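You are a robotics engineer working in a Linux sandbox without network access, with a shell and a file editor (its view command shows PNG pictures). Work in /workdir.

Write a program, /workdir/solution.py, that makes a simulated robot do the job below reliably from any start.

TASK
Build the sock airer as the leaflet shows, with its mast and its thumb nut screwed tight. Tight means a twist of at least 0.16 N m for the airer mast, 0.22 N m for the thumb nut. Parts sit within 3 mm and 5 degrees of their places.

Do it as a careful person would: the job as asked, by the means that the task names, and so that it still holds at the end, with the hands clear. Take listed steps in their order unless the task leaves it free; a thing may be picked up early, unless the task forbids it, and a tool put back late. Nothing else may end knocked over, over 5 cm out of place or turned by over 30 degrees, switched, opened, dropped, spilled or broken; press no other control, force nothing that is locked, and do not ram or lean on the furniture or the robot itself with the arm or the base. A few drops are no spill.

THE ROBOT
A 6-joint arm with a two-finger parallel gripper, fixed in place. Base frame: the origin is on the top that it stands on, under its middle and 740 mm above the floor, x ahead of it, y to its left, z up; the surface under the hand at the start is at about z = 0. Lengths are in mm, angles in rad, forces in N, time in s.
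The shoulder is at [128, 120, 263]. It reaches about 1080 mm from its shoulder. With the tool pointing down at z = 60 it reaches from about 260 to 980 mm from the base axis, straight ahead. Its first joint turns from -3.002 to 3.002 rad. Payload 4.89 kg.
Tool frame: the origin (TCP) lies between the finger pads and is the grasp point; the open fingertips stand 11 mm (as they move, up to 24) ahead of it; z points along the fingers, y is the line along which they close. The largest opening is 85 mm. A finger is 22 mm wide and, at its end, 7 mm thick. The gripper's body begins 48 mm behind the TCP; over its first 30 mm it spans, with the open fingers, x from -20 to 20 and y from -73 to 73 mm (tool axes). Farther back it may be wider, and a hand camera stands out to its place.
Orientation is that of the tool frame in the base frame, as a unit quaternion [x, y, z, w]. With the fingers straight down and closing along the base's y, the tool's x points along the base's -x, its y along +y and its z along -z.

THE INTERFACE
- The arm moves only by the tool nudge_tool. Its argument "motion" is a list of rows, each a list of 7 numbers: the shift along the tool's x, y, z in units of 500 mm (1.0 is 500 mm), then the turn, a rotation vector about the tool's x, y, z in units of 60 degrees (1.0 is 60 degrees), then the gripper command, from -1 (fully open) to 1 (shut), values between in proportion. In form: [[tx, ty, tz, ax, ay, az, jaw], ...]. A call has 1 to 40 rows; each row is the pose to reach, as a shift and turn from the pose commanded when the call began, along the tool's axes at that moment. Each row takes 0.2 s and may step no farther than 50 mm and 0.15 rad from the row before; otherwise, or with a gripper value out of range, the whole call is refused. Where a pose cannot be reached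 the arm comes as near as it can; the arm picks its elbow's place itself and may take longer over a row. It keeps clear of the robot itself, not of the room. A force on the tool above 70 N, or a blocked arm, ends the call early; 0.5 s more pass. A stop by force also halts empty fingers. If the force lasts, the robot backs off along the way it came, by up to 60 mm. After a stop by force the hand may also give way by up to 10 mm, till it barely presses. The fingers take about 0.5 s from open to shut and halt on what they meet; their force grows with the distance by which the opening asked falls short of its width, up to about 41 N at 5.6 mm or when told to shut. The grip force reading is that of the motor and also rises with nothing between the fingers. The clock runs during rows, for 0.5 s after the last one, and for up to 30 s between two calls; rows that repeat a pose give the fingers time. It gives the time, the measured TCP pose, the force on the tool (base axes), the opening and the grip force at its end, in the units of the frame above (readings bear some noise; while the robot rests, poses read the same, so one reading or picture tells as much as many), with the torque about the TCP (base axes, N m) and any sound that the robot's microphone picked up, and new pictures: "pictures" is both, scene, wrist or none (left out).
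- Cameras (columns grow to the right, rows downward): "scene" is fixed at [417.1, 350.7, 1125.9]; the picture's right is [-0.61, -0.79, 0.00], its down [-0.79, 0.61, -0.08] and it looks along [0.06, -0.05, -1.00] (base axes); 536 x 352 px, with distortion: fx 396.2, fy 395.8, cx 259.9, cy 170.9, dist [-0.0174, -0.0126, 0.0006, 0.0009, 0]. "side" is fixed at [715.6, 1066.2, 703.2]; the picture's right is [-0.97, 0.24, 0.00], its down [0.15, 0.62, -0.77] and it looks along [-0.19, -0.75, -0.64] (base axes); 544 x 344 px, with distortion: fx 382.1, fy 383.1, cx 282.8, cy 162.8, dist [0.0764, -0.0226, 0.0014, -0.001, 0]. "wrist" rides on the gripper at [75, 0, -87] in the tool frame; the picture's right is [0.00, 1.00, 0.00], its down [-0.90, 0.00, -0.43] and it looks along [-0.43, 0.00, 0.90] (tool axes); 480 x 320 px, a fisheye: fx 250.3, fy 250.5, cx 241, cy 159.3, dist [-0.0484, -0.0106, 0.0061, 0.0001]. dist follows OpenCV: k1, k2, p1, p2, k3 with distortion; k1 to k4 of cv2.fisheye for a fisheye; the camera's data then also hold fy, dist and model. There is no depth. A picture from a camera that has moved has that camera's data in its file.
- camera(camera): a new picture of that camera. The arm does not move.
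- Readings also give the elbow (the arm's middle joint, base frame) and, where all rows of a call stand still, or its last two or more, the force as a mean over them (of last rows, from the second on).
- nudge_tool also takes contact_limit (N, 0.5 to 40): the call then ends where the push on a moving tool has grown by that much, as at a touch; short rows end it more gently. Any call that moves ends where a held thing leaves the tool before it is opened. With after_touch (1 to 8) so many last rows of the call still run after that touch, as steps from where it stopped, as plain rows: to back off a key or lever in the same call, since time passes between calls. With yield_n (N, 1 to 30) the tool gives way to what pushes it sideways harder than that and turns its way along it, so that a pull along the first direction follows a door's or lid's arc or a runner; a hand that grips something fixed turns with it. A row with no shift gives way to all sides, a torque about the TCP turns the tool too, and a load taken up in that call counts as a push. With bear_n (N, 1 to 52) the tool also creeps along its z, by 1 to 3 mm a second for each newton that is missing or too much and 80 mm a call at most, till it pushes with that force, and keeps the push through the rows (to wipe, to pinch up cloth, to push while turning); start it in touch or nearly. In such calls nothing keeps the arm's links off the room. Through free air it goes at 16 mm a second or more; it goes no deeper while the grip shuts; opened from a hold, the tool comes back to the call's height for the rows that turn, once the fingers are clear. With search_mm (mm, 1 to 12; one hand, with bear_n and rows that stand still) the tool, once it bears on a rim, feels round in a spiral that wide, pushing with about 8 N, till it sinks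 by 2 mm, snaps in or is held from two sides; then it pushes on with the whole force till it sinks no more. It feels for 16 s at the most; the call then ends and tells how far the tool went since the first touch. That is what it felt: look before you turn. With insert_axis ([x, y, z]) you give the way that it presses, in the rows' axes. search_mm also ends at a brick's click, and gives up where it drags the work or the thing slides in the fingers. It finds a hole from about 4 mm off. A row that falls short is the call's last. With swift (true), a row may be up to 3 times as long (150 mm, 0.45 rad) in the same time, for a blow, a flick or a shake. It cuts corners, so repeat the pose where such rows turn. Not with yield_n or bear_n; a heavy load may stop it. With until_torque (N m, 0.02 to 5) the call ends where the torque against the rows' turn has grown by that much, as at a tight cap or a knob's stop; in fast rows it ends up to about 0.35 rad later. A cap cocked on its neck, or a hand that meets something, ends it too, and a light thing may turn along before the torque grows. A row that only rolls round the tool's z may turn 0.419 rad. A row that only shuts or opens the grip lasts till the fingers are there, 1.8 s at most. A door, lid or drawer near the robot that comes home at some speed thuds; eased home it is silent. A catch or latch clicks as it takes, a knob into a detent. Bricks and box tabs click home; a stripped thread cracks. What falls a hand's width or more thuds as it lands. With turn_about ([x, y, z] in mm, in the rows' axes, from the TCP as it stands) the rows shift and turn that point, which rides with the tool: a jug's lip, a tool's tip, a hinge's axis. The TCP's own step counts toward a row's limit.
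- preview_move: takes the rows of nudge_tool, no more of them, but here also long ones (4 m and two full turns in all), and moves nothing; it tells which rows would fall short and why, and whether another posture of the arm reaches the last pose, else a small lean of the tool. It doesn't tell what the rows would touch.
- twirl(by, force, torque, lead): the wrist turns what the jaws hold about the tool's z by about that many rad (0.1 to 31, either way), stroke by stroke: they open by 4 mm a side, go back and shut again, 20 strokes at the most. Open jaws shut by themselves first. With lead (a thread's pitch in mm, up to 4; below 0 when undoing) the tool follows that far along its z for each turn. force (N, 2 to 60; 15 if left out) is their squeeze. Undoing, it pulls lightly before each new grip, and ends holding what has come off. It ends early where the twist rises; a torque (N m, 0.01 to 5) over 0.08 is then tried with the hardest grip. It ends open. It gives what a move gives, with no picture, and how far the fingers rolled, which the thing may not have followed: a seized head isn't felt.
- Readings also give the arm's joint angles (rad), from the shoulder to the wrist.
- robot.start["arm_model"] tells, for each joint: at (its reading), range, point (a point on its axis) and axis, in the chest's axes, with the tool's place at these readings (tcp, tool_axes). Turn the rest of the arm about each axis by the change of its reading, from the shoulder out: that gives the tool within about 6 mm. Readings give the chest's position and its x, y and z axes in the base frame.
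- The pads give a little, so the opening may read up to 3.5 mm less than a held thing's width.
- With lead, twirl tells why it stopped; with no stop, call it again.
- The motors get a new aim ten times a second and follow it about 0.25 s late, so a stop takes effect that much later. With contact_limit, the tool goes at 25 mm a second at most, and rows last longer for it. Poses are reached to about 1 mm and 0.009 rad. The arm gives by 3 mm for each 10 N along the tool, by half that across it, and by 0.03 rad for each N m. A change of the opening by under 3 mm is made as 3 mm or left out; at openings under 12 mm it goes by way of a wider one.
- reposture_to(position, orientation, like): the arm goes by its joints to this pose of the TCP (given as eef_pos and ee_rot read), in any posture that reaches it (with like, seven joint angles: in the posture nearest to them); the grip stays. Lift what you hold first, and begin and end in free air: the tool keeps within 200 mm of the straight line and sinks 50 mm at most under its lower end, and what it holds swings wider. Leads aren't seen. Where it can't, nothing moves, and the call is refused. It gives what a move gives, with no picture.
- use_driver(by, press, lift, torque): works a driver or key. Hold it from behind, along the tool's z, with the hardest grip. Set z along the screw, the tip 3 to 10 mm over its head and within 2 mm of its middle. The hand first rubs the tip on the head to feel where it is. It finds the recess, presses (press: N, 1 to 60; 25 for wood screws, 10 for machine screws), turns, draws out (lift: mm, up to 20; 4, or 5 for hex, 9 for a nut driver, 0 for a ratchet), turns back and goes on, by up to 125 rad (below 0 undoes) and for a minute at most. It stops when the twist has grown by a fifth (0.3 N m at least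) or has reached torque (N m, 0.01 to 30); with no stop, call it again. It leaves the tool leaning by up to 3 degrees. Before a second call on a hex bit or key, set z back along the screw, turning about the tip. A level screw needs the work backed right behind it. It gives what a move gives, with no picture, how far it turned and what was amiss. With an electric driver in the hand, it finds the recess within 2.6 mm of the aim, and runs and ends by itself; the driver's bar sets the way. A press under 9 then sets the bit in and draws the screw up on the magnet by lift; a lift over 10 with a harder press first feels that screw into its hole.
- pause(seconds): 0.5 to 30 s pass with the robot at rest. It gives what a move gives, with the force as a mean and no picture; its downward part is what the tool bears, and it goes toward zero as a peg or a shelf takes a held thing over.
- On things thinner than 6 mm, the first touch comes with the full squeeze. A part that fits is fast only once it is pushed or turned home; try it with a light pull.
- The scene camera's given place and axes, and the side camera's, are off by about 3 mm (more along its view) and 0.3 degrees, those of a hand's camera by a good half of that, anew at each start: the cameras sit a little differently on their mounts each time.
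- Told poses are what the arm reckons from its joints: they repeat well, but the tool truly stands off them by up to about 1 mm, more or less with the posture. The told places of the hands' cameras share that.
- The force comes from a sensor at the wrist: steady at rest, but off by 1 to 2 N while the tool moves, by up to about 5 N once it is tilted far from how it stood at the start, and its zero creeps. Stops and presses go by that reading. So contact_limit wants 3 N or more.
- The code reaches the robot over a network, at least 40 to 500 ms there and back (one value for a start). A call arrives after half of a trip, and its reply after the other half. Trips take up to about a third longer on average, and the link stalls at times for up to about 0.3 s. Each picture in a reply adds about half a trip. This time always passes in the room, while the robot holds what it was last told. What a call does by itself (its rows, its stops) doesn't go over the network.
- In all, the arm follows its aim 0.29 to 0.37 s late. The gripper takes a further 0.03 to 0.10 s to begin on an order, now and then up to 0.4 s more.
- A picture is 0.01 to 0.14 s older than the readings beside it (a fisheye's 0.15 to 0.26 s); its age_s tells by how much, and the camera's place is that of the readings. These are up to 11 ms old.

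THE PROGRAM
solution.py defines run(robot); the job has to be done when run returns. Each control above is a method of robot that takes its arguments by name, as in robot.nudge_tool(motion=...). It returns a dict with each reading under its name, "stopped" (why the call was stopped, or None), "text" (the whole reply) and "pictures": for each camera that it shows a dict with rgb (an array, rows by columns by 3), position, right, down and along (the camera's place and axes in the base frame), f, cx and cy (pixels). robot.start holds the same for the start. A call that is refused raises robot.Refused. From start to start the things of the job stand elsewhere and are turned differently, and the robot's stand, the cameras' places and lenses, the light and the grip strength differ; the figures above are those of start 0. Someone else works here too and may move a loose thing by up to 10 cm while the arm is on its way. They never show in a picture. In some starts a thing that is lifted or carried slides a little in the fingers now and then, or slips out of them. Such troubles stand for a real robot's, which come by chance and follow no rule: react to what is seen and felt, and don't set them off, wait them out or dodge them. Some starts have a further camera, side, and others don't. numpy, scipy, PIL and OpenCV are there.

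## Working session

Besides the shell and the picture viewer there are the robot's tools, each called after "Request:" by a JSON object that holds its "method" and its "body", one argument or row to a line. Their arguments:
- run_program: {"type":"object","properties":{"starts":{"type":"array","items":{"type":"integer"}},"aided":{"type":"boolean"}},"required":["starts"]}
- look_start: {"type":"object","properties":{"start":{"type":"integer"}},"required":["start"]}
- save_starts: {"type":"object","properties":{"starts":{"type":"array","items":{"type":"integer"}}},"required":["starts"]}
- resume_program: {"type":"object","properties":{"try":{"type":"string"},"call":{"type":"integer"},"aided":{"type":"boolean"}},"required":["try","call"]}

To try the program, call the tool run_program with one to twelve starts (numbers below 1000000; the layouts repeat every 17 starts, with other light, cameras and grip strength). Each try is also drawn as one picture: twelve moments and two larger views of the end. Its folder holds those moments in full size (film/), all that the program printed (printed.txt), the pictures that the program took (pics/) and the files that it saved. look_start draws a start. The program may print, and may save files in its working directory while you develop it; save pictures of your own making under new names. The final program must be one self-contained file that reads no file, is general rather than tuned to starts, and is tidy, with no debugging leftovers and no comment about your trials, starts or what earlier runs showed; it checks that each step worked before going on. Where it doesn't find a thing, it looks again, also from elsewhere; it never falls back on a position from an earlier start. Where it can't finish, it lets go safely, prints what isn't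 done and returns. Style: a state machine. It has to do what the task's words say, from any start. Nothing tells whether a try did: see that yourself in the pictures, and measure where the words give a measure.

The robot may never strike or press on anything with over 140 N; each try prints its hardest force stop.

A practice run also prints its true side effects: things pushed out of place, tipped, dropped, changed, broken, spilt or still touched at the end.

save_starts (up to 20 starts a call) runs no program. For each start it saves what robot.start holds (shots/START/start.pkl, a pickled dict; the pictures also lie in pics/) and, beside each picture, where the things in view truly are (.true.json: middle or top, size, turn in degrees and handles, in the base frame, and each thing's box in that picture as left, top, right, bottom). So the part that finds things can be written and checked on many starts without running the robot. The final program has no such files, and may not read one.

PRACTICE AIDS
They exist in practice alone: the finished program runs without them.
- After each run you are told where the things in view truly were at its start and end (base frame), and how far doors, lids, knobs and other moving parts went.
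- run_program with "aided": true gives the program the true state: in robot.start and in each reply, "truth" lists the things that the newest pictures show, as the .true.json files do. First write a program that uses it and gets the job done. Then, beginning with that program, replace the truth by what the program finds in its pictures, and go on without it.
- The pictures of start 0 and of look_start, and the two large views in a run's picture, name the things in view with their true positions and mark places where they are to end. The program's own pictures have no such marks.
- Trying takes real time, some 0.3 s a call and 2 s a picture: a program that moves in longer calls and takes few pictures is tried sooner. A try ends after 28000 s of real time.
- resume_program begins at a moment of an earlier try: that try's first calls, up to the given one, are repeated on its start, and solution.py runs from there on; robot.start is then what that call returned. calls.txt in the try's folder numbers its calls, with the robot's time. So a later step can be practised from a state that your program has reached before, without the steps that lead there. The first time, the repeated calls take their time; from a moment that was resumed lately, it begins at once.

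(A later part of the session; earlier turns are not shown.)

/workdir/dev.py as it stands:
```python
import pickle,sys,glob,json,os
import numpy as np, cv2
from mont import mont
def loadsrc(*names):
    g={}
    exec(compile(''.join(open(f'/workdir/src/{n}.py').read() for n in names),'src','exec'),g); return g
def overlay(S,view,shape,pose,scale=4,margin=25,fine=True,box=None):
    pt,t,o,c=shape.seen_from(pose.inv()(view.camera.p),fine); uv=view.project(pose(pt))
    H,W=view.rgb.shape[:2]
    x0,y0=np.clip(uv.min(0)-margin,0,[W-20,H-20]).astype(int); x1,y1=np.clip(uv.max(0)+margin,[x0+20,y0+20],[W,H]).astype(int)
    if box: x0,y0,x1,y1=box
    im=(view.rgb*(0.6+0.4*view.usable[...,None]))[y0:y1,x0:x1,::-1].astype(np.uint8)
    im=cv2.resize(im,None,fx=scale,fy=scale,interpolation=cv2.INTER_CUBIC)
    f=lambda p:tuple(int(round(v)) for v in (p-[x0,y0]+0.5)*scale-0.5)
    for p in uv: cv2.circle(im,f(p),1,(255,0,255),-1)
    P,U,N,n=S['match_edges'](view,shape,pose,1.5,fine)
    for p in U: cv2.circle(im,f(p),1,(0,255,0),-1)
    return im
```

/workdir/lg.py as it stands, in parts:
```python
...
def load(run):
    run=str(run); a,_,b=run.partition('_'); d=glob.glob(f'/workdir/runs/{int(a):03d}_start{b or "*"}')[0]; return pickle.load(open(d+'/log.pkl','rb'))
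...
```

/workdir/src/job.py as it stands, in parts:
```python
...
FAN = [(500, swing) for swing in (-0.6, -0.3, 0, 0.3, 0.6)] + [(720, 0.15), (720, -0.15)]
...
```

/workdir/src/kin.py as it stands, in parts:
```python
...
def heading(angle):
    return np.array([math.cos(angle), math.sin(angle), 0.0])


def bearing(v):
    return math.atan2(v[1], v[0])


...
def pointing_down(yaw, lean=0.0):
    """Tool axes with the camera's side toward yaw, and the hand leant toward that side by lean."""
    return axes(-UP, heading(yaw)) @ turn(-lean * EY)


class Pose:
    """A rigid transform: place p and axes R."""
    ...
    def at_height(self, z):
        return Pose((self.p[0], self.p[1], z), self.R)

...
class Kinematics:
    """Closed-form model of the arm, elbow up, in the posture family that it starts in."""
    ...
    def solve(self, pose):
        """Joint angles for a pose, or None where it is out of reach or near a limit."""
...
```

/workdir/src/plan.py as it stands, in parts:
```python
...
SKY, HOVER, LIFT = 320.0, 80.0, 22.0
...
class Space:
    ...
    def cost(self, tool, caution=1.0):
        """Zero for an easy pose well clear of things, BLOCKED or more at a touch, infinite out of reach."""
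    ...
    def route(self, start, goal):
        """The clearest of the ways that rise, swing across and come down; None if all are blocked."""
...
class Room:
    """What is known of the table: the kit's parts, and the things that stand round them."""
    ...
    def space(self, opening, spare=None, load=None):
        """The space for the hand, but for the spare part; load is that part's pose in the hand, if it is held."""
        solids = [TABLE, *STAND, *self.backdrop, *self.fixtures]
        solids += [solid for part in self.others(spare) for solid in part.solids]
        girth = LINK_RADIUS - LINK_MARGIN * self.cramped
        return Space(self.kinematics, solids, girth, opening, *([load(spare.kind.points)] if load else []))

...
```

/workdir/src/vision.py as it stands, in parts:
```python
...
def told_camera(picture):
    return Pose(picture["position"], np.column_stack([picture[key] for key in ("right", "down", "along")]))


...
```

Request:
{"method": "run_program", "body": {
  "starts": [113,114,115,116,117,118,119,120,121,122,123,124]
}}

```text
start 113: the program ran to its end; ended at 809 s after 281 calls; force stops 0; side effects: none; picture: runs/051_start113/film.png
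truly, at the start (base frame, mm): airer foot middle [476.0, 289.0, 25.0], turned 43.0 degrees; drip dish middle [668.0, 190.0, 11.0], turned -12.0 degrees; slotted crown middle [767.0, 500.0, 12.0], turned 88.0 degrees; airer arm middle [844.0, 326.0, 34.0], turned -45.0 degrees; airer arm middle [814.0, 296.0, 34.0], turned -45.0 degrees; airer arm middle [784.0, 266.0, 34.0], turned -45.0 degrees; airer arm middle [476.0, -42.0, 34.0], turned -45.0 degrees; airer arm middle [446.0, -72.0, 34.0], turned -45.0 degrees; airer arm middle [416.0, -101.0, 34.0], turned -45.0 degrees; locking disc middle [523.0, 131.0, 4.0], turned 13.0 degrees; airer mast middle [523.0, -17.0, 18.0], turned -164.0 degrees; thumb nut middle [294.0, -4.0, 21.0], turned -179.0 degrees; wool rinse flask cap middle [476.0, -366.0, 177.0], turned -133.0 degrees; wool rinse flask middle [476.0, -366.0, 93.0], turned -133.0 degrees; sock airer leaflet middle [765.0, -23.0, 133.0], turned -135.0 degrees; washing line carton middle [384.0, -459.0, 40.0], turned -133.0 degrees
truly, at the end (base frame, mm): airer foot middle [476.0, 289.0, 25.0], turned 43.0 degrees; drip dish middle [476.0, 289.0, 25.0], turned -13.0 degrees; slotted crown middle [476.0, 289.0, 183.0], turned 111.0 degrees; airer arm middle [451.0, 356.0, 189.0], turned 110.0 degrees; airer arm middle [430.0, 233.0, 189.0], turned -130.0 degrees; airer arm middle [405.0, 301.0, 189.0], turned 170.0 degrees; airer arm middle [547.0, 276.0, 189.0], turned -10.0 degrees; airer arm middle [522.0, 344.0, 189.0], turned 50.0 degrees; airer arm middle [501.0, 221.0, 189.0], turned -70.0 degrees; locking disc middle [476.0, 289.0, 213.0], turned -16.0 degrees; airer mast middle [476.0, 289.0, 133.0], turned 34.0 degrees; thumb nut middle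 [476.0, 289.0, 230.0], turned 146.0 degrees

start 114: the program ran to its end; ended at 1294 s after 465 calls; force stops 0; side effects: none; picture: runs/051_start114/film.png
truly, at the start (base frame, mm): airer foot middle [428.0, 318.0, 25.0], turned -98.0 degrees; drip dish middle [591.0, 573.0, 11.0], turned 119.0 degrees; slotted crown middle [603.0, 161.0, 12.0], turned 85.0 degrees; airer arm middle [844.0, 397.0, 34.0], turned -45.0 degrees; airer arm middle [814.0, 367.0, 34.0], turned -45.0 degrees; airer arm middle [784.0, 337.0, 34.0], turned -45.0 degrees; airer arm middle [476.0, 29.0, 34.0], turned -45.0 degrees; airer arm middle [446.0, -1.0, 34.0], turned -45.0 degrees; airer arm middle [416.0, -30.0, 34.0], turned -45.0 degrees; locking disc middle [543.0, 62.0, 4.0], turned 16.0 degrees; airer mast middle [359.0, -68.0, 15.0], turned 162.0 degrees; thumb nut middle [536.0, -123.0, 13.0], turned 172.0 degrees
truly, at the end (base frame, mm): airer foot middle [427.0, 318.0, 25.0], turned -99.0 degrees; drip dish middle [427.0, 317.0, 25.0], turned 118.0 degrees; slotted crown middle [427.0, 317.0, 183.0], turned 115.0 degrees; airer arm middle [456.0, 251.0, 189.0], turned -66.0 degrees; airer arm middle [397.0, 383.0, 189.0], turned 115.0 degrees; airer arm middle [469.0, 376.0, 189.0], turned 55.0 degrees; airer arm middle [355.0, 324.0, 189.0], turned 175.0 degrees; airer arm middle [499.0, 310.0, 189.0], turned -6.0 degrees; airer arm middle [385.0, 259.0, 189.0], turned -126.0 degrees; locking disc middle [427.0, 318.0, 213.0], turned -26.0 degrees; airer mast middle [427.0, 318.0, 133.0], turned 4.0 degrees; thumb nut middle [427.0, 318.0, 230.0], turned 57.0 degrees
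aim, nut: it slipped out of the fingers
aim, nut: it slipped out of the fingers

start 115: the program ran to its end; ended at 904 s after 353 calls; force stops 0; side effects: none; picture: runs/051_start115/film.png
truly, at the start (base frame, mm): airer foot middle [398.0, -488.0, 25.0], turned 161.0 degrees; drip dish middle [104.0, -513.0, 11.0], turned -135.0 degrees; slotted crown middle [186.0, -349.0, 12.0], turned 3.0 degrees; airer arm middle [416.0, -223.0, 34.0], turned 0.0 degrees; airer arm middle [416.0, -265.0, 34.0], turned 0.0 degrees; airer arm middle [416.0, -307.0, 34.0], turned 0.0 degrees; airer arm middle [416.0, -743.0, 34.0], turned 0.0 degrees; airer arm middle [416.0, -785.0, 34.0], turned 0.0 degrees; airer arm middle [416.0, -827.0, 34.0], turned 0.0 degrees; locking disc middle [302.0, -738.0, 9.0], turned 135.0 degrees; airer mast middle [351.0, -887.0, 17.0], turned -45.0 degrees; thumb nut middle [126.0, -795.0, 13.0], turned 42.0 degrees
truly, at the end (base frame, mm): airer foot middle [317.0, -458.0, 25.0], turned 163.0 degrees; drip dish middle [317.0, -457.0, 25.0], turned -135.0 degrees; slotted crown middle [317.0, -458.0, 183.0], turned -1.0 degrees; airer arm middle [282.0, -395.0, 189.0], turned 119.0 degrees; airer arm middle [279.0, -519.0, 189.0], turned -122.0 degrees; airer arm middle [354.0, -396.0, 189.0], turned 59.0 degrees; airer arm middle [352.0, -521.0, 189.0], turned -62.0 degrees; airer arm middle [389.0, -459.0, 189.0], turned -1.0 degrees; airer arm middle [245.0, -456.0, 189.0], turned 178.0 degrees; locking disc middle [317.0, -458.0, 213.0], turned 73.0 degrees; airer mast middle [317.0, -458.0, 133.0], turned 105.0 degrees; thumb nut middle [317.0, -458.0, 230.0], turned -54.0 degrees; sock airer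 leaflet middle [633.0, -463.0, 133.0], turned -89.0 degrees
survey, foot: there is no clear way
calibrate, foot: the foot is not where it was
grasp, mast: it has moved

start 116: the program ran to its end; ended at 1009 s after 376 calls; force stops 0; side effects: none; picture: runs/051_start116/film.png
truly, at the start (base frame, mm): airer foot middle [634.0, 97.0, 25.0], turned 45.0 degrees; drip dish middle [624.0, 458.0, 11.0], turned 76.0 degrees; slotted crown middle [816.0, 598.0, 12.0], turned 167.0 degrees; airer arm middle [914.0, 326.0, 34.0], turned -45.0 degrees; airer arm middle [885.0, 296.0, 34.0], turned -45.0 degrees; airer arm middle [855.0, 266.0, 34.0], turned -45.0 degrees; airer arm middle [547.0, -42.0, 34.0], turned -45.0 degrees; airer arm middle [517.0, -72.0, 34.0], turned -45.0 degrees; airer arm middle [487.0, -101.0, 34.0], turned -45.0 degrees; locking disc middle [607.0, 277.0, 4.0], turned -43.0 degrees; airer mast middle [499.0, 38.0, 23.0], turned 0.0 degrees; thumb nut middle [407.0, -158.0, 13.0], turned 113.0 degrees
truly, at the end (base frame, mm): airer foot middle [634.0, 97.0, 25.0], turned 45.0 degrees; drip dish middle [634.0, 97.0, 25.0], turned 75.0 degrees; slotted crown middle [634.0, 98.0, 183.0], turned -147.0 degrees; airer arm middle [637.0, 26.0, 189.0], turned -87.0 degrees; airer arm middle [631.0, 170.0, 189.0], turned 93.0 degrees; airer arm middle [695.0, 137.0, 189.0], turned 33.0 degrees; airer arm middle [570.0, 131.0, 189.0], turned 153.0 degrees; airer arm middle [698.0, 64.0, 189.0], turned -28.0 degrees; airer arm middle [573.0, 59.0, 189.0], turned -147.0 degrees; locking disc middle [634.0, 97.0, 213.0], turned -70.0 degrees; airer mast middle [634.0, 97.0, 133.0], turned 14.0 degrees; thumb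 nut middle [634.0, 97.0, 230.0], turned 83.0 degrees; sock airer leaflet middle [857.0, -6.0, 133.0], turned -140.0 degrees
aim, arm: it slipped out of the fingers
look, arm: the arm is not where it was

start 117: the program ran to its end; ended at 817 s after 270 calls; force stops 0; side effects: none; picture: runs/051_start117/film.png
truly, at the start (base frame, mm): airer foot middle [539.0, 210.0, 25.0], turned 164.0 degrees; drip dish middle [615.0, 526.0, 11.0], turned 127.0 degrees; slotted crown middle [854.0, 385.0, 12.0], turned 148.0 degrees; airer arm middle [773.0, 326.0, 34.0], turned -45.0 degrees; airer arm middle [743.0, 296.0, 34.0], turned -45.0 degrees; airer arm middle [714.0, 266.0, 34.0], turned -45.0 degrees; airer arm middle [405.0, -42.0, 34.0], turned -45.0 degrees; airer arm middle [375.0, -71.0, 34.0], turned -45.0 degrees; airer arm middle [346.0, -101.0, 34.0], turned -45.0 degrees; locking disc middle [342.0, 230.0, 4.0], turned 112.0 degrees; airer mast middle [466.0, -7.0, 15.0], turned -92.0 degrees; thumb nut middle [214.0, -124.0, 13.0], turned -25.0 degrees
truly, at the end (base frame, mm): airer foot middle [539.0, 210.0, 25.0], turned 164.0 degrees; drip dish middle [539.0, 211.0, 25.0], turned 127.0 degrees; slotted crown middle [539.0, 211.0, 183.0], turned -131.0 degrees; airer arm middle [468.0, 225.0, 189.0], turned 168.0 degrees; airer arm middle [587.0, 265.0, 189.0], turned 48.0 degrees; airer arm middle [491.0, 157.0, 189.0], turned -132.0 degrees; airer arm middle [610.0, 196.0, 189.0], turned -12.0 degrees; airer arm middle [516.0, 279.0, 189.0], turned 108.0 degrees; airer arm middle [561.0, 142.0, 189.0], turned -72.0 degrees; locking disc middle [540.0, 210.0, 213.0], turned 89.0 degrees; airer mast middle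 [539.0, 210.0, 133.0], turned 25.0 degrees; thumb nut middle [539.0, 210.0, 230.0], turned -62.0 degrees; sock airer leaflet middle [746.0, 12.0, 133.0], turned -135.0 degrees

start 118: the program ran to its end; ended at 845 s after 326 calls; force stops 0; side effects: none; picture: runs/051_start118/film.png
truly, at the start (base frame, mm): airer foot middle [506.0, 284.0, 25.0], turned 140.0 degrees; drip dish middle [554.0, 492.0, 11.0], turned 31.0 degrees; slotted crown middle [634.0, 379.0, 12.0], turned 53.0 degrees; airer arm middle [808.0, 361.0, 34.0], turned -45.0 degrees; airer arm middle [779.0, 331.0, 34.0], turned -45.0 degrees; airer arm middle [749.0, 302.0, 34.0], turned -45.0 degrees; airer arm middle [441.0, -6.0, 34.0], turned -45.0 degrees; airer arm middle [411.0, -36.0, 34.0], turned -45.0 degrees; airer arm middle [381.0, -66.0, 34.0], turned -45.0 degrees; locking disc middle [602.0, 132.0, 4.0], turned 28.0 degrees; airer mast middle [283.0, 65.0, 21.0], turned -114.0 degrees; thumb nut middle [350.0, 308.0, 13.0], turned 18.0 degrees
truly, at the end (base frame, mm): airer foot middle [506.0, 284.0, 25.0], turned 140.0 degrees; drip dish middle [506.0, 285.0, 25.0], turned 30.0 degrees; slotted crown middle [506.0, 284.0, 183.0], turned 89.0 degrees; airer arm middle [569.0, 318.0, 189.0], turned 29.0 degrees; airer arm middle [568.0, 246.0, 189.0], turned -31.0 degrees; airer arm middle [444.0, 321.0, 189.0], turned 149.0 degrees; airer arm middle [442.0, 249.0, 189.0], turned -151.0 degrees; airer arm middle [504.0, 212.0, 189.0], turned -91.0 degrees; airer arm middle [508.0, 356.0, 189.0], turned 89.0 degrees; locking disc middle [506.0, 285.0, 213.0], turned -17.0 degrees; airer mast middle [506.0, 284.0, 133.0], turned 22.0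 degrees; thumb nut middle [506.0, 284.0, 230.0], turned -31.0 degrees; sock airer leaflet middle [716.0, -19.0, 133.0], turned -132.0 degrees
grasp, mast: the fingers did not get round it

start 119: the program ran to its end; ended at 739 s after 287 calls; force stops 0; side effects: none; picture: runs/051_start119/film.png
truly, at the start (base frame, mm): airer foot middle [574.0, 160.0, 25.0], turned 113.0 degrees; drip dish middle [551.0, 427.0, 11.0], turned 46.0 degrees; slotted crown middle [884.0, 554.0, 12.0], turned 68.0 degrees; airer arm middle [844.0, 397.0, 34.0], turned -45.0 degrees; airer arm middle [814.0, 367.0, 34.0], turned -45.0 degrees; airer arm middle [784.0, 337.0, 34.0], turned -45.0 degrees; airer arm middle [476.0, 29.0, 34.0], turned -45.0 degrees; airer arm middle [446.0, -1.0, 34.0], turned -45.0 degrees; airer arm middle [416.0, -30.0, 34.0], turned -45.0 degrees; locking disc middle [310.0, 128.0, 12.0], turned -159.0 degrees; airer mast middle [363.0, 299.0, 15.0], turned -7.0 degrees; thumb nut middle [238.0, -44.0, 13.0], turned 174.0 degrees; wool rinse flask cap middle [476.0, -295.0, 177.0], turned -133.0 degrees; sock airer leaflet middle [782.0, 66.0, 133.0], turned -134.0 degrees; wool rinse flask middle [476.0, -295.0, 93.0], turned -133.0 degrees
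truly, at the end (base frame, mm): airer foot middle [573.0, 160.0, 25.0], turned 113.0 degrees; drip dish middle [574.0, 160.0, 25.0], turned 45.0 degrees; slotted crown middle [574.0, 160.0, 183.0], turned 109.0 degrees; airer arm middle [551.0, 228.0, 189.0], turned 109.0 degrees; airer arm middle [597.0, 91.0, 189.0], turned -71.0 degrees; airer arm middle [645.0, 145.0, 189.0], turned -11.0 degrees; airer arm middle [526.0, 105.0, 189.0], turned -131.0 degrees; airer arm middle [622.0, 214.0, 189.0], turned 48.0 degrees; airer arm middle [503.0, 174.0, 189.0], turned 169.0 degrees; locking disc middle [573.0, 159.0, 213.0], turned -174.0 degrees; airer mast middle [573.0, 160.0, 133.0], turned 25.0 degrees; thumb nut middle [574.0, 160.0, 230.0], turned 145.0 degrees; sock airer leaflet middle [782.0, 66.0, 133.0], turned -134.0 degrees
grasp, dish: it has moved

start 120: the program ran to its end; ended at 844 s after 308 calls; force stops 0; side effects: none; picture: runs/051_start120/film.png
truly, at the start (base frame, mm): airer foot middle [375.0, -539.0, 25.0], turned 80.0 degrees; drip dish middle [135.0, -429.0, 11.0], turned 65.0 degrees; slotted crown middle [215.0, -232.0, 12.0], turned 44.0 degrees; airer arm middle [416.0, -223.0, 34.0], turned 0.0 degrees; airer arm middle [416.0, -265.0, 34.0], turned 0.0 degrees; airer arm middle [416.0, -307.0, 34.0], turned 0.0 degrees; airer arm middle [416.0, -743.0, 34.0], turned 0.0 degrees; airer arm middle [416.0, -785.0, 34.0], turned 0.0 degrees; airer arm middle [416.0, -827.0, 34.0], turned 0.0 degrees; locking disc middle [233.0, -797.0, 12.0], turned 64.0 degrees; airer mast middle [91.0, -687.0, 15.0], turned -94.0 degrees; thumb nut middle [207.0, -566.0, 13.0], turned -15.0 degrees
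truly, at the end (base frame, mm): airer foot middle [374.0, -539.0, 25.0], turned 80.0 degrees; drip dish middle [374.0, -538.0, 25.0], turned 63.0 degrees; slotted crown middle [375.0, -538.0, 183.0], turned 24.0 degrees; airer arm middle [441.0, -510.0, 189.0], turned 23.0 degrees; airer arm middle [366.0, -610.0, 189.0], turned -97.0 degrees; airer arm middle [432.0, -581.0, 189.0], turned -37.0 degrees; airer arm middle [317.0, -495.0, 189.0], turned 143.0 degrees; airer arm middle [383.0, -466.0, 189.0], turned 83.0 degrees; airer arm middle [308.0, -566.0, 189.0], turned -157.0 degrees; locking disc middle [375.0, -538.0, 213.0], turned 39.0 degrees; airer mast middle [374.0, -539.0, 133.0], turned 73.0 degrees; thumb nut middle [374.0, -539.0, 230.0], turned -39.0 degrees; sock airer leaflet middle [611.0, -476.0, 133.0], turned -87.0 degrees
survey, foot: there is no clear way

start 121: the program ran to its end; ended at 764 s after 278 calls; force stops 0; side effects: none; picture: runs/051_start121/film.png
truly, at the start (base frame, mm): airer foot middle [681.0, 213.0, 25.0], turned 77.0 degrees; drip dish middle [439.0, 309.0, 11.0], turned -110.0 degrees; slotted crown middle [713.0, 552.0, 12.0], turned -4.0 degrees; airer arm middle [879.0, 361.0, 34.0], turned -45.0 degrees; airer arm middle [849.0, 332.0, 34.0], turned -45.0 degrees; airer arm middle [820.0, 302.0, 34.0], turned -45.0 degrees; airer arm middle [511.0, -6.0, 34.0], turned -45.0 degrees; airer arm middle [482.0, -36.0, 34.0], turned -45.0 degrees; airer arm middle [452.0, -66.0, 34.0], turned -45.0 degrees; locking disc middle [618.0, 44.0, 4.0], turned -134.0 degrees; airer mast middle [457.0, 98.0, 15.0], turned -136.0 degrees; thumb nut middle [337.0, 205.0, 13.0], turned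 -46.0 degrees; wool rinse flask cap middle [512.0, -330.0, 177.0], turned -133.0 degrees; wool rinse flask middle [512.0, -330.0, 93.0], turned -133.0 degrees; washing line carton middle [419.0, -424.0, 40.0], turned -133.0 degrees; sock airer leaflet middle [807.0, 3.0, 133.0], turned -134.0 degrees
truly, at the end (base frame, mm): airer foot middle [681.0, 213.0, 25.0], turned 77.0 degrees; drip dish middle [681.0, 214.0, 25.0], turned -110.0 degrees; slotted crown middle [681.0, 213.0, 183.0], turned -5.0 degrees; airer arm middle [651.0, 279.0, 189.0], turned 114.0 degrees; airer arm middle [753.0, 206.0, 189.0], turned -5.0 degrees; airer arm middle [609.0, 221.0, 189.0], turned 174.0 degrees; airer arm middle [711.0, 147.0, 189.0], turned -66.0 degrees; airer arm middle [639.0, 154.0, 189.0], turned -125.0 degrees; airer arm middle [723.0, 272.0, 189.0], turned 54.0 degrees; locking disc middle [681.0, 213.0, 213.0], turned 153.0 degrees; airer mast middle [681.0, 213.0, 133.0], turned 5.0 degrees; thumb nut middle [681.0, 213.0, 230.0], turned -119.0 degrees; sock airer leaflet middle [807.0, 3.0, 133.0], turned -134.0 degrees
grasp, dish: it has moved

start 122: the program ran to its end; ended at 966 s after 374 calls; force stops 0; side effects: none; picture: runs/051_start122/film.png
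truly, at the start (base frame, mm): airer foot middle [578.0, 169.0, 25.0], turned 142.0 degrees; drip dish middle [524.0, 424.0, 11.0], turned -123.0 degrees; slotted crown middle [390.0, 191.0, 12.0], turned -49.0 degrees; airer arm middle [773.0, 326.0, 34.0], turned -45.0 degrees; airer arm middle [743.0, 296.0, 34.0], turned -45.0 degrees; airer arm middle [713.0, 267.0, 34.0], turned -45.0 degrees; airer arm middle [405.0, -42.0, 34.0], turned -45.0 degrees; airer arm middle [375.0, -71.0, 34.0], turned -45.0 degrees; airer arm middle [346.0, -101.0, 34.0], turned -45.0 degrees; locking disc middle [486.0, 21.0, 4.0], turned -89.0 degrees; airer mast middle [416.0, 103.0, 15.0], turned 50.0 degrees; thumb nut middle [227.0, 191.0, 13.0], turned 47.0 degrees; sock airer leaflet middle [698.0, -22.0, 133.0], turned -136.0 degrees
truly, at the end (base frame, mm): airer foot middle [578.0, 169.0, 25.0], turned 142.0 degrees; drip dish middle [578.0, 169.0, 25.0], turned -125.0 degrees; slotted crown middle [578.0, 168.0, 183.0], turned -28.0 degrees; airer arm middle [641.0, 134.0, 189.0], turned -28.0 degrees; airer arm middle [575.0, 241.0, 189.0], turned 92.0 degrees; airer arm middle [514.0, 202.0, 189.0], turned 152.0 degrees; airer arm middle [516.0, 130.0, 189.0], turned -148.0 degrees; airer arm middle [639.0, 206.0, 189.0], turned 32.0 degrees; airer arm middle [580.0, 96.0, 189.0], turned -88.0 degrees; locking disc middle [578.0, 169.0, 213.0], turned -127.0 degrees; airer mast middle [578.0, 169.0, 133.0], turned 4.0 degrees; thumb nut middle [578.0, 169.0, 230.0], turned 15.0 degrees; sock airer leaflet middle [698.0, -22.0, 133.0], turned -136.0 degrees
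aim, dish: it slipped out of the fingers
aim, arm: it has swung in the fingers
set_aside, arm: it slipped out of the fingers

start 123: the program ran to its end; ended at 791 s after 265 calls; force stops 0; side effects: none; picture: runs/051_start123/film.png
truly, at the start (base frame, mm): airer foot middle [631.0, 98.0, 25.0], turned 51.0 degrees; drip dish middle [541.0, 335.0, 11.0], turned -128.0 degrees; slotted crown middle [699.0, 560.0, 12.0], turned -84.0 degrees; airer arm middle [914.0, 326.0, 34.0], turned -45.0 degrees; airer arm middle [885.0, 296.0, 34.0], turned -45.0 degrees; airer arm middle [855.0, 267.0, 34.0], turned -45.0 degrees; airer arm middle [547.0, -42.0, 34.0], turned -45.0 degrees; airer arm middle [517.0, -71.0, 34.0], turned -45.0 degrees; airer arm middle [487.0, -101.0, 34.0], turned -45.0 degrees; locking disc middle [387.0, 225.0, 4.0], turned 41.0 degrees; airer mast middle [486.0, -235.0, 15.0], turned -157.0 degrees; thumb nut middle [344.0, -137.0, 13.0], turned 87.0 degrees; sock airer leaflet middle [810.0, -67.0, 133.0], turned -136.0 degrees
truly, at the end (base frame, mm): airer foot middle [631.0, 98.0, 25.0], turned 51.0 degrees; drip dish middle [632.0, 98.0, 25.0], turned -128.0 degrees; slotted crown middle [632.0, 98.0, 183.0], turned -24.0 degrees; airer arm middle [638.0, 26.0, 189.0], turned -84.0 degrees; airer arm middle [624.0, 170.0, 189.0], turned 95.0 degrees; airer arm middle [691.0, 140.0, 189.0], turned 35.0 degrees; airer arm middle [566.0, 127.0, 189.0], turned 156.0 degrees; airer arm middle [697.0, 68.0, 189.0], turned -24.0 degrees; airer arm middle [573.0, 56.0, 189.0], turned -145.0 degrees; locking disc middle [631.0, 98.0, 213.0], turned 17.0 degrees; airer mast middle [631.0, 98.0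, 133.0], turned 14.0 degrees; thumb nut middle [631.0, 98.0, 230.0], turned 67.0 degrees; sock airer leaflet middle [810.0, -67.0, 133.0], turned -136.0 degrees

start 124: the program ran to its end; ended at 826 s after 291 calls; force stops 0; side effects: none; picture: runs/051_start124/film.png
truly, at the start (base frame, mm): airer foot middle [486.0, 242.0, 25.0], turned -40.0 degrees; drip dish middle [675.0, 151.0, 11.0], turned 143.0 degrees; slotted crown middle [545.0, 395.0, 12.0], turned 16.0 degrees; airer arm middle [879.0, 291.0, 34.0], turned -45.0 degrees; airer arm middle [849.0, 261.0, 34.0], turned -45.0 degrees; airer arm middle [820.0, 231.0, 34.0], turned -45.0 degrees; airer arm middle [511.0, -77.0, 34.0], turned -45.0 degrees; airer arm middle [482.0, -107.0, 34.0], turned -45.0 degrees; airer arm middle [452.0, -136.0, 34.0], turned -45.0 degrees; locking disc middle [369.0, 143.0, 4.0], turned 71.0 degrees; airer mast middle [558.0, 28.0, 15.0], turned -66.0 degrees; thumb nut middle [389.0, -175.0, 13.0], turned -52.0 degrees; sock airer leaflet middle [790.0, -79.0, 133.0], turned -134.0 degrees; wool rinse flask cap middle [512.0, -401.0, 177.0], turned -133.0 degrees; wool rinse flask middle [512.0, -401.0, 93.0], turned -133.0 degrees
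truly, at the end (base frame, mm): airer foot middle [486.0, 242.0, 25.0], turned -40.0 degrees; drip dish middle [486.0, 243.0, 25.0], turned 144.0 degrees; slotted crown middle [486.0, 243.0, 183.0], turned 41.0 degrees; airer arm middle [474.0, 314.0, 189.0], turned 100.0 degrees; airer arm middle [555.0, 219.0, 189.0], turned -19.0 degrees; airer arm middle [541.0, 290.0, 189.0], turned 41.0 degrees; airer arm middle [431.0, 196.0, 189.0], turned -140.0 degrees; airer arm middle [418.0, 267.0, 189.0], turned 160.0 degrees; airer arm middle [500.0, 172.0, 189.0], turned -79.0 degrees; locking disc middle [486.0, 242.0, 213.0], turned 37.0 degrees; airer mast middle [486.0, 242.0, 133.0], turned 35.0 degrees; thumb nut middle [486.0, 242.0, 230.0], turned -88.0 degrees
```

```bash
cd /workdir; grep -l "survey, foot" runs/04[6-9]*/printed.txt runs/051*/printed.txt | xargs grep -H "survey, foot"; sed -n 1,24p runs/051_start120/calls.txt | cut -c1-200; grep -c "leant" runs/051*/calls.txt; grep -h twirl runs/051_start114/calls.txt | cut -c1-260
```

```text
runs/051_start115/printed.txt:survey, foot: there is no clear way
runs/051_start120/printed.txt:survey, foot: there is no clear way
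1 1.3 s nudge_tool
2 1.4 s camera
3 2.6 s nudge_tool
4 3.8 s nudge_tool
5 4.9 s nudge_tool
6 5.0 s camera
7 7.4 s nudge_tool
8 7.5 s camera
9 9.7 s nudge_tool
10 9.7 s camera
11 11.9 s nudge_tool
12 12.0 s camera
13 14.2 s nudge_tool
14 14.3 s camera
15 14.5 s camera
16 17.5 s nudge_tool
17 17.6 s camera
18 20.0 s nudge_tool
19 20.1 s camera
20 32.8 s nudge_tool
21 36.9 s nudge_tool
22 37.0 s camera
23 40.5 s nudge_tool
24 40.6 s camera
runs/051_start113/calls.txt:0
runs/051_start114/calls.txt:0
runs/051_start115/calls.txt:0
runs/051_start116/calls.txt:0
runs/051_start117/calls.txt:0
runs/051_start118/calls.txt:0
runs/051_start119/calls.txt:0
runs/051_start120/calls.txt:0
runs/051_start121/calls.txt:0
runs/051_start122/calls.txt:0
runs/051_start123/calls.txt:0
runs/051_start124/calls.txt:0
87 281.8 s twirl
88 337.9 s twirl
458 1176.3 s twirl
459 1239.6 s twirl
460 1288.3 s twirl
```

View /workdir/runs/051_start114/film.png

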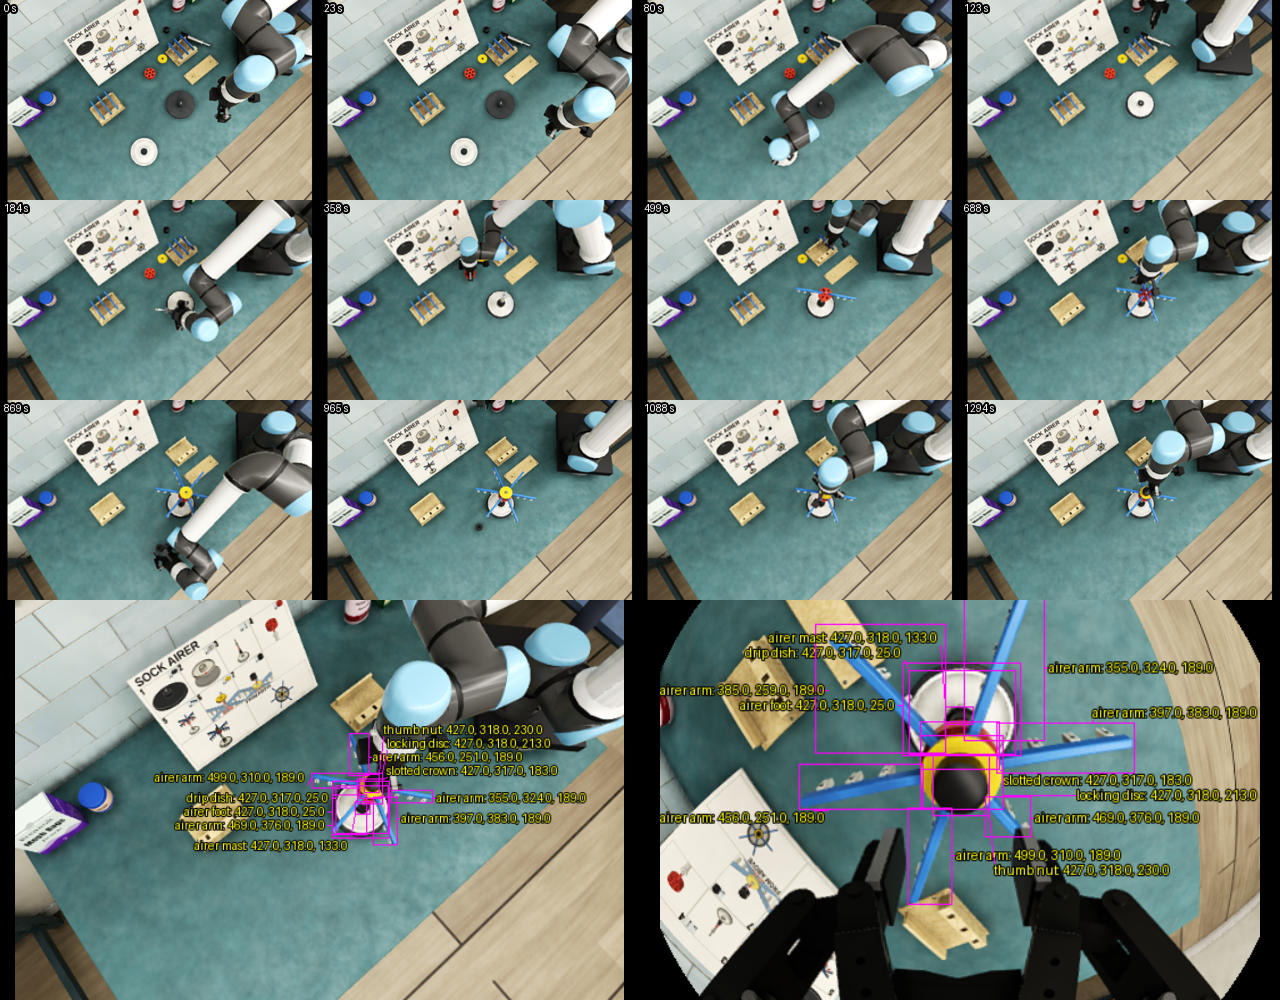

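Request:
{"method": "save_starts", "body": {
  "starts": [115,120,103]
}}

```text
shots/115: start.pkl, pics/000_scene.true.json, pics/000_wrist.true.json, pics/000_side.true.json
shots/120: start.pkl, pics/000_scene.true.json, pics/000_wrist.true.json, pics/000_side.true.json
shots/103: start.pkl, pics/000_scene.true.json, pics/000_wrist.true.json, pics/000_side.true.json
```

```bash
cd /workdir && cat > t74.py <<'EOF'
from lg import *
for n in sys.argv[1:]:
    st=pickle.load(open('shots/%s/start.pkl'%n,'rb')); k=Kinematics(st); room=Room(k); sp=room.space(20)
    R0=Rotation.from_quat(st['ee_rot']).as_matrix(); p0=np.array(st['eef_pos'])
    here=Pose(k.origin+430*heading(bearing(p0-k.origin)),R0).at_height(SKY)
    camera=told_camera(st['pictures']['scene'])
    print(n,'start',p0,'q',k.solve(here),'origin',k.origin)
    for attempt in range(2):
        way=bearing(camera.p-camera.R[:,2]*camera.p[2]/camera.R[2,2]-k.origin)+(0,.15,-.15)[attempt%3]; at=here
        for reach,swing in FAN:
            pose=Pose(k.origin+reach*heading(way+swing),pointing_down(way+swing+(-1)**attempt*math.pi/2)).at_height(SKY)
            c=sp.cost(pose,3); r=sp.route(at,pose) if c<2 else None
            print('  ',attempt,reach,swing,'bearing %.2f cost %.1f'%(way+swing,c),k.solve(pose),'route',r is not None, '' if r or c>=2 else np.round([sp.cost(p,3) for p in sp.swing(at,pose)],1))
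            if r: at=pose
EOF
python3 t74.py 120 103
```

```text
120 start [  64.9 -444.   255.9] q [-1.88 -0.15  2.04  1.89  1.57 -1.88] origin [ 59.9   0.  263. ]
   0 500 -0.6 bearing -1.78 cost inf [-2.06  0.02  1.87  1.9   1.57  1.3 ] route False 
   0 500 -0.3 bearing -1.48 cost 0.2 [-1.76  0.02  1.87  1.9   1.57  1.3 ] route False [inf 3.1 1.5 0.8 0.4 0.5 0.5 0.5 0.4 0.4 0.2]
   0 500 0 bearing -1.18 cost 0.0 [-1.46  0.02  1.87  1.9   1.57  1.3 ] route True 
   0 500 0.3 bearing -0.88 cost 0.0 [-1.16  0.02  1.87  1.9   1.57  1.3 ] route True 
   0 500 0.6 bearing -0.58 cost 0.0 [-0.86  0.02  1.87  1.9   1.57  1.3 ] route True 
   0 720 0.15 bearing -1.03 cost 0.0 [-1.22  0.55  1.19  1.74  1.57  1.38] route True 
   0 720 -0.15 bearing -1.33 cost 0.0 [-1.52  0.55  1.19  1.74  1.57  1.38] route True 
   1 500 -0.6 bearing -1.63 cost inf [-1.91  0.02  1.87  1.9   1.57 -1.84] route False 
   1 500 -0.3 bearing -1.33 cost 0.0 [-1.61  0.02  1.87  1.9   1.57 -1.84] route True 
   1 500 0 bearing -1.03 cost 0.0 [-1.31  0.02  1.87  1.9   1.57 -1.84] route True 
   1 500 0.3 bearing -0.73 cost 0.0 [-1.01  0.02  1.87  1.9   1.57 -1.84] route True 
   1 500 0.6 bearing -0.43 cost 0.0 [-0.71  0.02  1.87  1.9   1.57 -1.84] route True 
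   1 720 0.15 bearing -0.88 cost 0.0 [-1.07  0.55  1.19  1.74  1.57 -1.76] route True 
   1 720 -0.15 bearing -1.18 cost 0.0 [-1.37  0.55  1.19  1.74  1.57 -1.76] route True 
103 start [ 443.2 -350.9  330.9] q [-1.06 -0.15  2.04  1.89  1.57 -1.06] origin [ 60.   -0.1 263.2]
   0 500 -0.6 bearing -1.86 cost inf [-2.13  0.02  1.87  1.9   1.57  1.3 ] route False 
   0 500 -0.3 bearing -1.56 cost 2.3 [-1.83  0.02  1.87  1.9   1.57  1.3 ] route False 
   0 500 0 bearing -1.26 cost 0.0 [-1.53  0.02  1.87  1.9   1.57  1.3 ] route True 
   0 500 0.3 bearing -0.96 cost 0.0 [-1.23  0.02  1.87  1.9   1.57  1.3 ] route True 
   0 500 0.6 bearing -0.66 cost 0.0 [-0.93  0.02  1.87  1.9   1.57  1.3 ] route True 
   0 720 0.15 bearing -1.11 cost 0.0 [-1.3   0.55  1.19  1.74  1.57  1.38] route True 
   0 720 -0.15 bearing -1.41 cost 0.0 [-1.6   0.55  1.19  1.74  1.57  1.38] route True 
   1 500 -0.6 bearing -1.71 cost inf [-1.98  0.02  1.87  1.9   1.57 -1.84] route False 
   1 500 -0.3 bearing -1.41 cost 0.0 [-1.68  0.02  1.87  1.9   1.57 -1.84] route True 
   1 500 0 bearing -1.11 cost 0.0 [-1.38  0.02  1.87  1.9   1.57 -1.84] route True 
   1 500 0.3 bearing -0.81 cost 0.0 [-1.08  0.02  1.87  1.9   1.57 -1.84] route True 
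   1 500 0.6 bearing -0.51 cost 0.0 [-0.78  0.02  1.87  1.9   1.57 -1.84] route True 
   1 720 0.15 bearing -0.96 cost 0.0 [-1.15  0.55  1.19  1.74  1.57 -1.76] route True 
   1 720 -0.15 bearing -1.26 cost 0.0 [-1.45  0.55  1.19  1.74  1.57 -1.76] route True 
```

```bash
cd /workdir && cat > t75.py <<'EOF'
from lg import *
rows=[]
for f in glob.glob('shots/*/start.pkl'):
    n=int(f.split('/')[1]); st=pickle.load(open(f,'rb')); k=Kinematics(st); p0=np.array(st['eef_pos'])
    camera=told_camera(st['pictures']['scene']); way=bearing(camera.p-camera.R[:,2]*camera.p[2]/camera.R[2,2]-k.origin)
    rows.append((n%17,n,way,bearing(p0-k.origin),np.hypot(*(p0-k.origin)[:2]),p0[2],st['joint angles'][0],np.array(st['ee_rot'])))
for r in sorted(rows,key=lambda r:r[:2]):
    if len(sys.argv)<2 or r[2]<-.5: print('%2d %4d way %.2f bearing %.2f r %.0f z %.0f q0 %.2f'%r[:7],r[7].round(2))
EOF
python3 t75.py
```

```text
 0    0 way 0.61 bearing -0.24 r 496 z 255 q0 -0.52 [0. 1. 0. 0.]
 0  102 way 0.58 bearing 1.04 r 508 z 281 q0 0.77 [0. 1. 0. 0.]
 0  119 way 0.38 bearing -0.12 r 535 z 331 q0 -0.37 [ 0.  1. -0.  0.]
 1    1 way -1.17 bearing -1.25 r 419 z 343 q0 -1.58 [ 0.  1. -0.  0.]
 1  103 way -1.26 bearing -0.74 r 520 z 331 q0 -1.00 [0. 1. 0. 0.]
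 1  120 way -1.18 bearing -1.56 r 444 z 256 q0 -1.87 [ 0.  1. -0.  0.]
 2    2 way 0.38 bearing -0.47 r 556 z 321 q0 -0.71 [-0.  1.  0. -0.]
 2  104 way 0.33 bearing -0.11 r 463 z 344 q0 -0.41 [ 0.  1. -0.  0.]
 3    3 way 0.42 bearing 0.13 r 406 z 307 q0 -0.20 [0. 1. 0. 0.]
 3  105 way 0.52 bearing 1.01 r 580 z 254 q0 0.78 [ 0.  1.  0. -0.]
 4    4 way 0.36 bearing 0.12 r 404 z 267 q0 -0.22 [-0.  1. -0. -0.]
 4  106 way 0.31 bearing 0.96 r 549 z 271 q0 0.71 [0. 1. 0. 0.]
 5    5 way 0.41 bearing 0.06 r 501 z 297 q0 -0.21 [0. 1. 0. 0.]
 5  107 way 0.36 bearing 0.43 r 475 z 344 q0 0.15 [0. 1. 0. 0.]
 6    6 way -0.58 bearing -0.66 r 576 z 304 q0 -0.90 [ 0.  1.  0. -0.]
 6  108 way -0.50 bearing -0.33 r 577 z 241 q0 -0.56 [0. 1. 0. 0.]
 7    7 way 0.45 bearing -0.34 r 512 z 255 q0 -0.61 [0. 1. 0. 0.]
 7  109 way 0.36 bearing -0.43 r 501 z 323 q0 -0.70 [0. 1. 0. 0.]
 8    8 way 0.55 bearing 0.48 r 453 z 291 q0 0.17 [-0.  1.  0.  0.]
 8  110 way 0.51 bearing 0.14 r 482 z 288 q0 -0.14 [0. 1. 0. 0.]
 9    9 way -0.45 bearing -0.46 r 514 z 287 q0 -0.73 [ 0.  1. -0.  0.]
 9  111 way -0.53 bearing -1.21 r 450 z 263 q0 -1.52 [0. 1. 0. 0.]
10   10 way -0.32 bearing -0.27 r 522 z 270 q0 -0.53 [0. 1. 0. 0.]
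10  112 way -0.33 bearing -0.81 r 467 z 329 q0 -1.10 [0. 1. 0. 0.]
11   11 way 0.45 bearing 0.64 r 428 z 309 q0 0.32 [-0.  1. -0. -0.]
11  113 way 0.38 bearing -0.37 r 467 z 300 q0 -0.66 [0. 1. 0. 0.]
12   12 way 0.49 bearing -0.38 r 587 z 271 q0 -0.61 [0. 1. 0. 0.]
12  114 way 0.53 bearing 0.97 r 473 z 343 q0 0.68 [ 0.  1. -0.  0.]
13   13 way -1.09 bearing -0.62 r 470 z 319 q0 -0.91 [0. 1. 0. 0.]
13  115 way -1.06 bearing -1.58 r 480 z 255 q0 -1.87 [ 0.  1. -0.  0.]
14   14 way 0.37 bearing -0.39 r 437 z 332 q0 -0.70 [-0.  1. -0.  0.]
14  116 way 0.36 bearing 1.13 r 422 z 307 q0 0.81 [ 0.  1.  0. -0.]
15   15 way 0.56 bearing -0.20 r 385 z 341 q0 -0.56 [ 0.  1. -0.  0.]
15  100 way 0.51 bearing -0.46 r 445 z 294 q0 -0.76 [0. 1. 0. 0.]
15  117 way 0.52 bearing 0.90 r 398 z 348 q0 0.55 [ 0.  1.  0. -0.]
16   16 way 0.47 bearing -0.13 r 391 z 247 q0 -0.48 [0. 1. 0. 0.]
16  101 way 0.49 bearing 0.16 r 483 z 308 q0 -0.12 [0. 1. 0. 0.]
16  118 way 0.44 bearing 1.02 r 560 z 268 q0 0.78 [-0.  1.  0.  0.]
```

Request:
{"method": "save_starts", "body": {
  "starts": [1701,1718,1735,1752,1769,1786,1803,1820,1837,1854,1713,1730,1747,1764,1781,1798,1815,1832,1849,1866]
}}

```text
shots/1701: start.pkl, pics/000_scene.true.json, pics/000_wrist.true.json, pics/000_side.true.json
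shots/1718: start.pkl, pics/000_scene.true.json, pics/000_wrist.true.json, pics/000_side.true.json
shots/1735: start.pkl, pics/000_scene.true.json, pics/000_wrist.true.json, pics/000_side.true.json
shots/1752: start.pkl, pics/000_scene.true.json, pics/000_wrist.true.json, pics/000_side.true.json
shots/1769: start.pkl, pics/000_scene.true.json, pics/000_wrist.true.json, pics/000_side.true.json
shots/1786: start.pkl, pics/000_scene.true.json, pics/000_wrist.true.json, pics/000_side.true.json
shots/1803: start.pkl, pics/000_scene.true.json, pics/000_wrist.true.json, pics/000_side.true.json
shots/1820: start.pkl, pics/000_scene.true.json, pics/000_wrist.true.json, pics/000_side.true.json
shots/1837: start.pkl, pics/000_scene.true.json, pics/000_wrist.true.json, pics/000_side.true.json
shots/1854: start.pkl, pics/000_scene.true.json, pics/000_wrist.true.json, pics/000_side.true.json
shots/1713: start.pkl, pics/000_scene.true.json, pics/000_wrist.true.json, pics/000_side.true.json
shots/1730: start.pkl, pics/000_scene.true.json, pics/000_wrist.true.json, pics/000_side.true.json
shots/1747: start.pkl, pics/000_scene.true.json, pics/000_wrist.true.json, pics/000_side.true.json
shots/1764: start.pkl, pics/000_scene.true.json, pics/000_wrist.true.json, pics/000_side.true.json
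shots/1781: start.pkl, pics/000_scene.true.json, pics/000_wrist.true.json, pics/000_side.true.json
shots/1798: start.pkl, pics/000_scene.true.json, pics/000_wrist.true.json, pics/000_side.true.json
shots/1815: start.pkl, pics/000_scene.true.json, pics/000_wrist.true.json, pics/000_side.true.json
shots/1832: start.pkl, pics/000_scene.true.json, pics/000_wrist.true.json, pics/000_side.true.json
shots/1849: start.pkl, pics/000_scene.true.json, pics/000_wrist.true.json, pics/000_side.true.json
shots/1866: start.pkl, pics/000_scene.true.json, pics/000_wrist.true.json, pics/000_side.true.json
```

```bash
cd /workdir && python3 t75.py neg
```

```text
 1    1 way -1.17 bearing -1.25 r 419 z 343 q0 -1.58 [ 0.  1. -0.  0.]
 1  103 way -1.26 bearing -0.74 r 520 z 331 q0 -1.00 [0. 1. 0. 0.]
 1  120 way -1.18 bearing -1.56 r 444 z 256 q0 -1.87 [ 0.  1. -0.  0.]
 1 1701 way -1.21 bearing -0.96 r 415 z 249 q0 -1.29 [0. 1. 0. 0.]
 1 1718 way -1.17 bearing -0.40 r 414 z 282 q0 -0.73 [-0.  1. -0.  0.]
 1 1735 way -1.17 bearing -1.86 r 791 z 308 q0 -2.03 [-0.  1.  0.  0.]
 1 1752 way -1.21 bearing -1.25 r 463 z 243 q0 -1.54 [0. 1. 0. 0.]
 1 1769 way -1.14 bearing -1.53 r 475 z 250 q0 -1.82 [ 0.  1. -0.  0.]
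 1 1786 way -1.21 bearing -0.74 r 554 z 252 q0 -0.99 [ 0.  1. -0.  0.]
 1 1803 way -1.12 bearing -0.25 r 417 z 303 q0 -0.58 [0. 1. 0. 0.]
 1 1820 way -1.27 bearing -1.18 r 433 z 324 q0 -1.49 [ 0.  1. -0.  0.]
 1 1837 way -1.17 bearing -1.33 r 601 z 263 q0 -1.56 [0. 1. 0. 0.]
 1 1854 way -1.25 bearing -1.14 r 455 z 306 q0 -1.44 [ 0.  1. -0.  0.]
 6    6 way -0.58 bearing -0.66 r 576 z 304 q0 -0.90 [ 0.  1.  0. -0.]
 9  111 way -0.53 bearing -1.21 r 450 z 263 q0 -1.52 [0. 1. 0. 0.]
13   13 way -1.09 bearing -0.62 r 470 z 319 q0 -0.91 [0. 1. 0. 0.]
13  115 way -1.06 bearing -1.58 r 480 z 255 q0 -1.87 [ 0.  1. -0.  0.]
13 1713 way -1.15 bearing -1.20 r 512 z 292 q0 -1.47 [0. 1. 0. 0.]
13 1730 way -1.08 bearing -0.83 r 456 z 310 q0 -1.13 [-0.  1.  0.  0.]
13 1747 way -1.05 bearing -1.40 r 605 z 263 q0 -1.62 [0. 1. 0. 0.]
13 1764 way -1.09 bearing -1.64 r 446 z 314 q0 -1.94 [0. 1. 0. 0.]
13 1781 way -1.10 bearing -0.72 r 430 z 298 q0 -1.04 [0. 1. 0. 0.]
13 1798 way -1.26 bearing -1.28 r 596 z 265 q0 -1.50 [0. 1. 0. 0.]
13 1815 way -1.04 bearing -1.75 r 785 z 336 q0 -1.93 [0. 1. 0. 0.]
13 1832 way -1.20 bearing -1.16 r 544 z 262 q0 -1.41 [0. 1. 0. 0.]
13 1849 way -1.01 bearing -1.79 r 787 z 248 q0 -1.96 [ 0.  1. -0.  0.]
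13 1866 way -1.00 bearing -1.29 r 465 z 291 q0 -1.58 [0. 1. 0. 0.]
```

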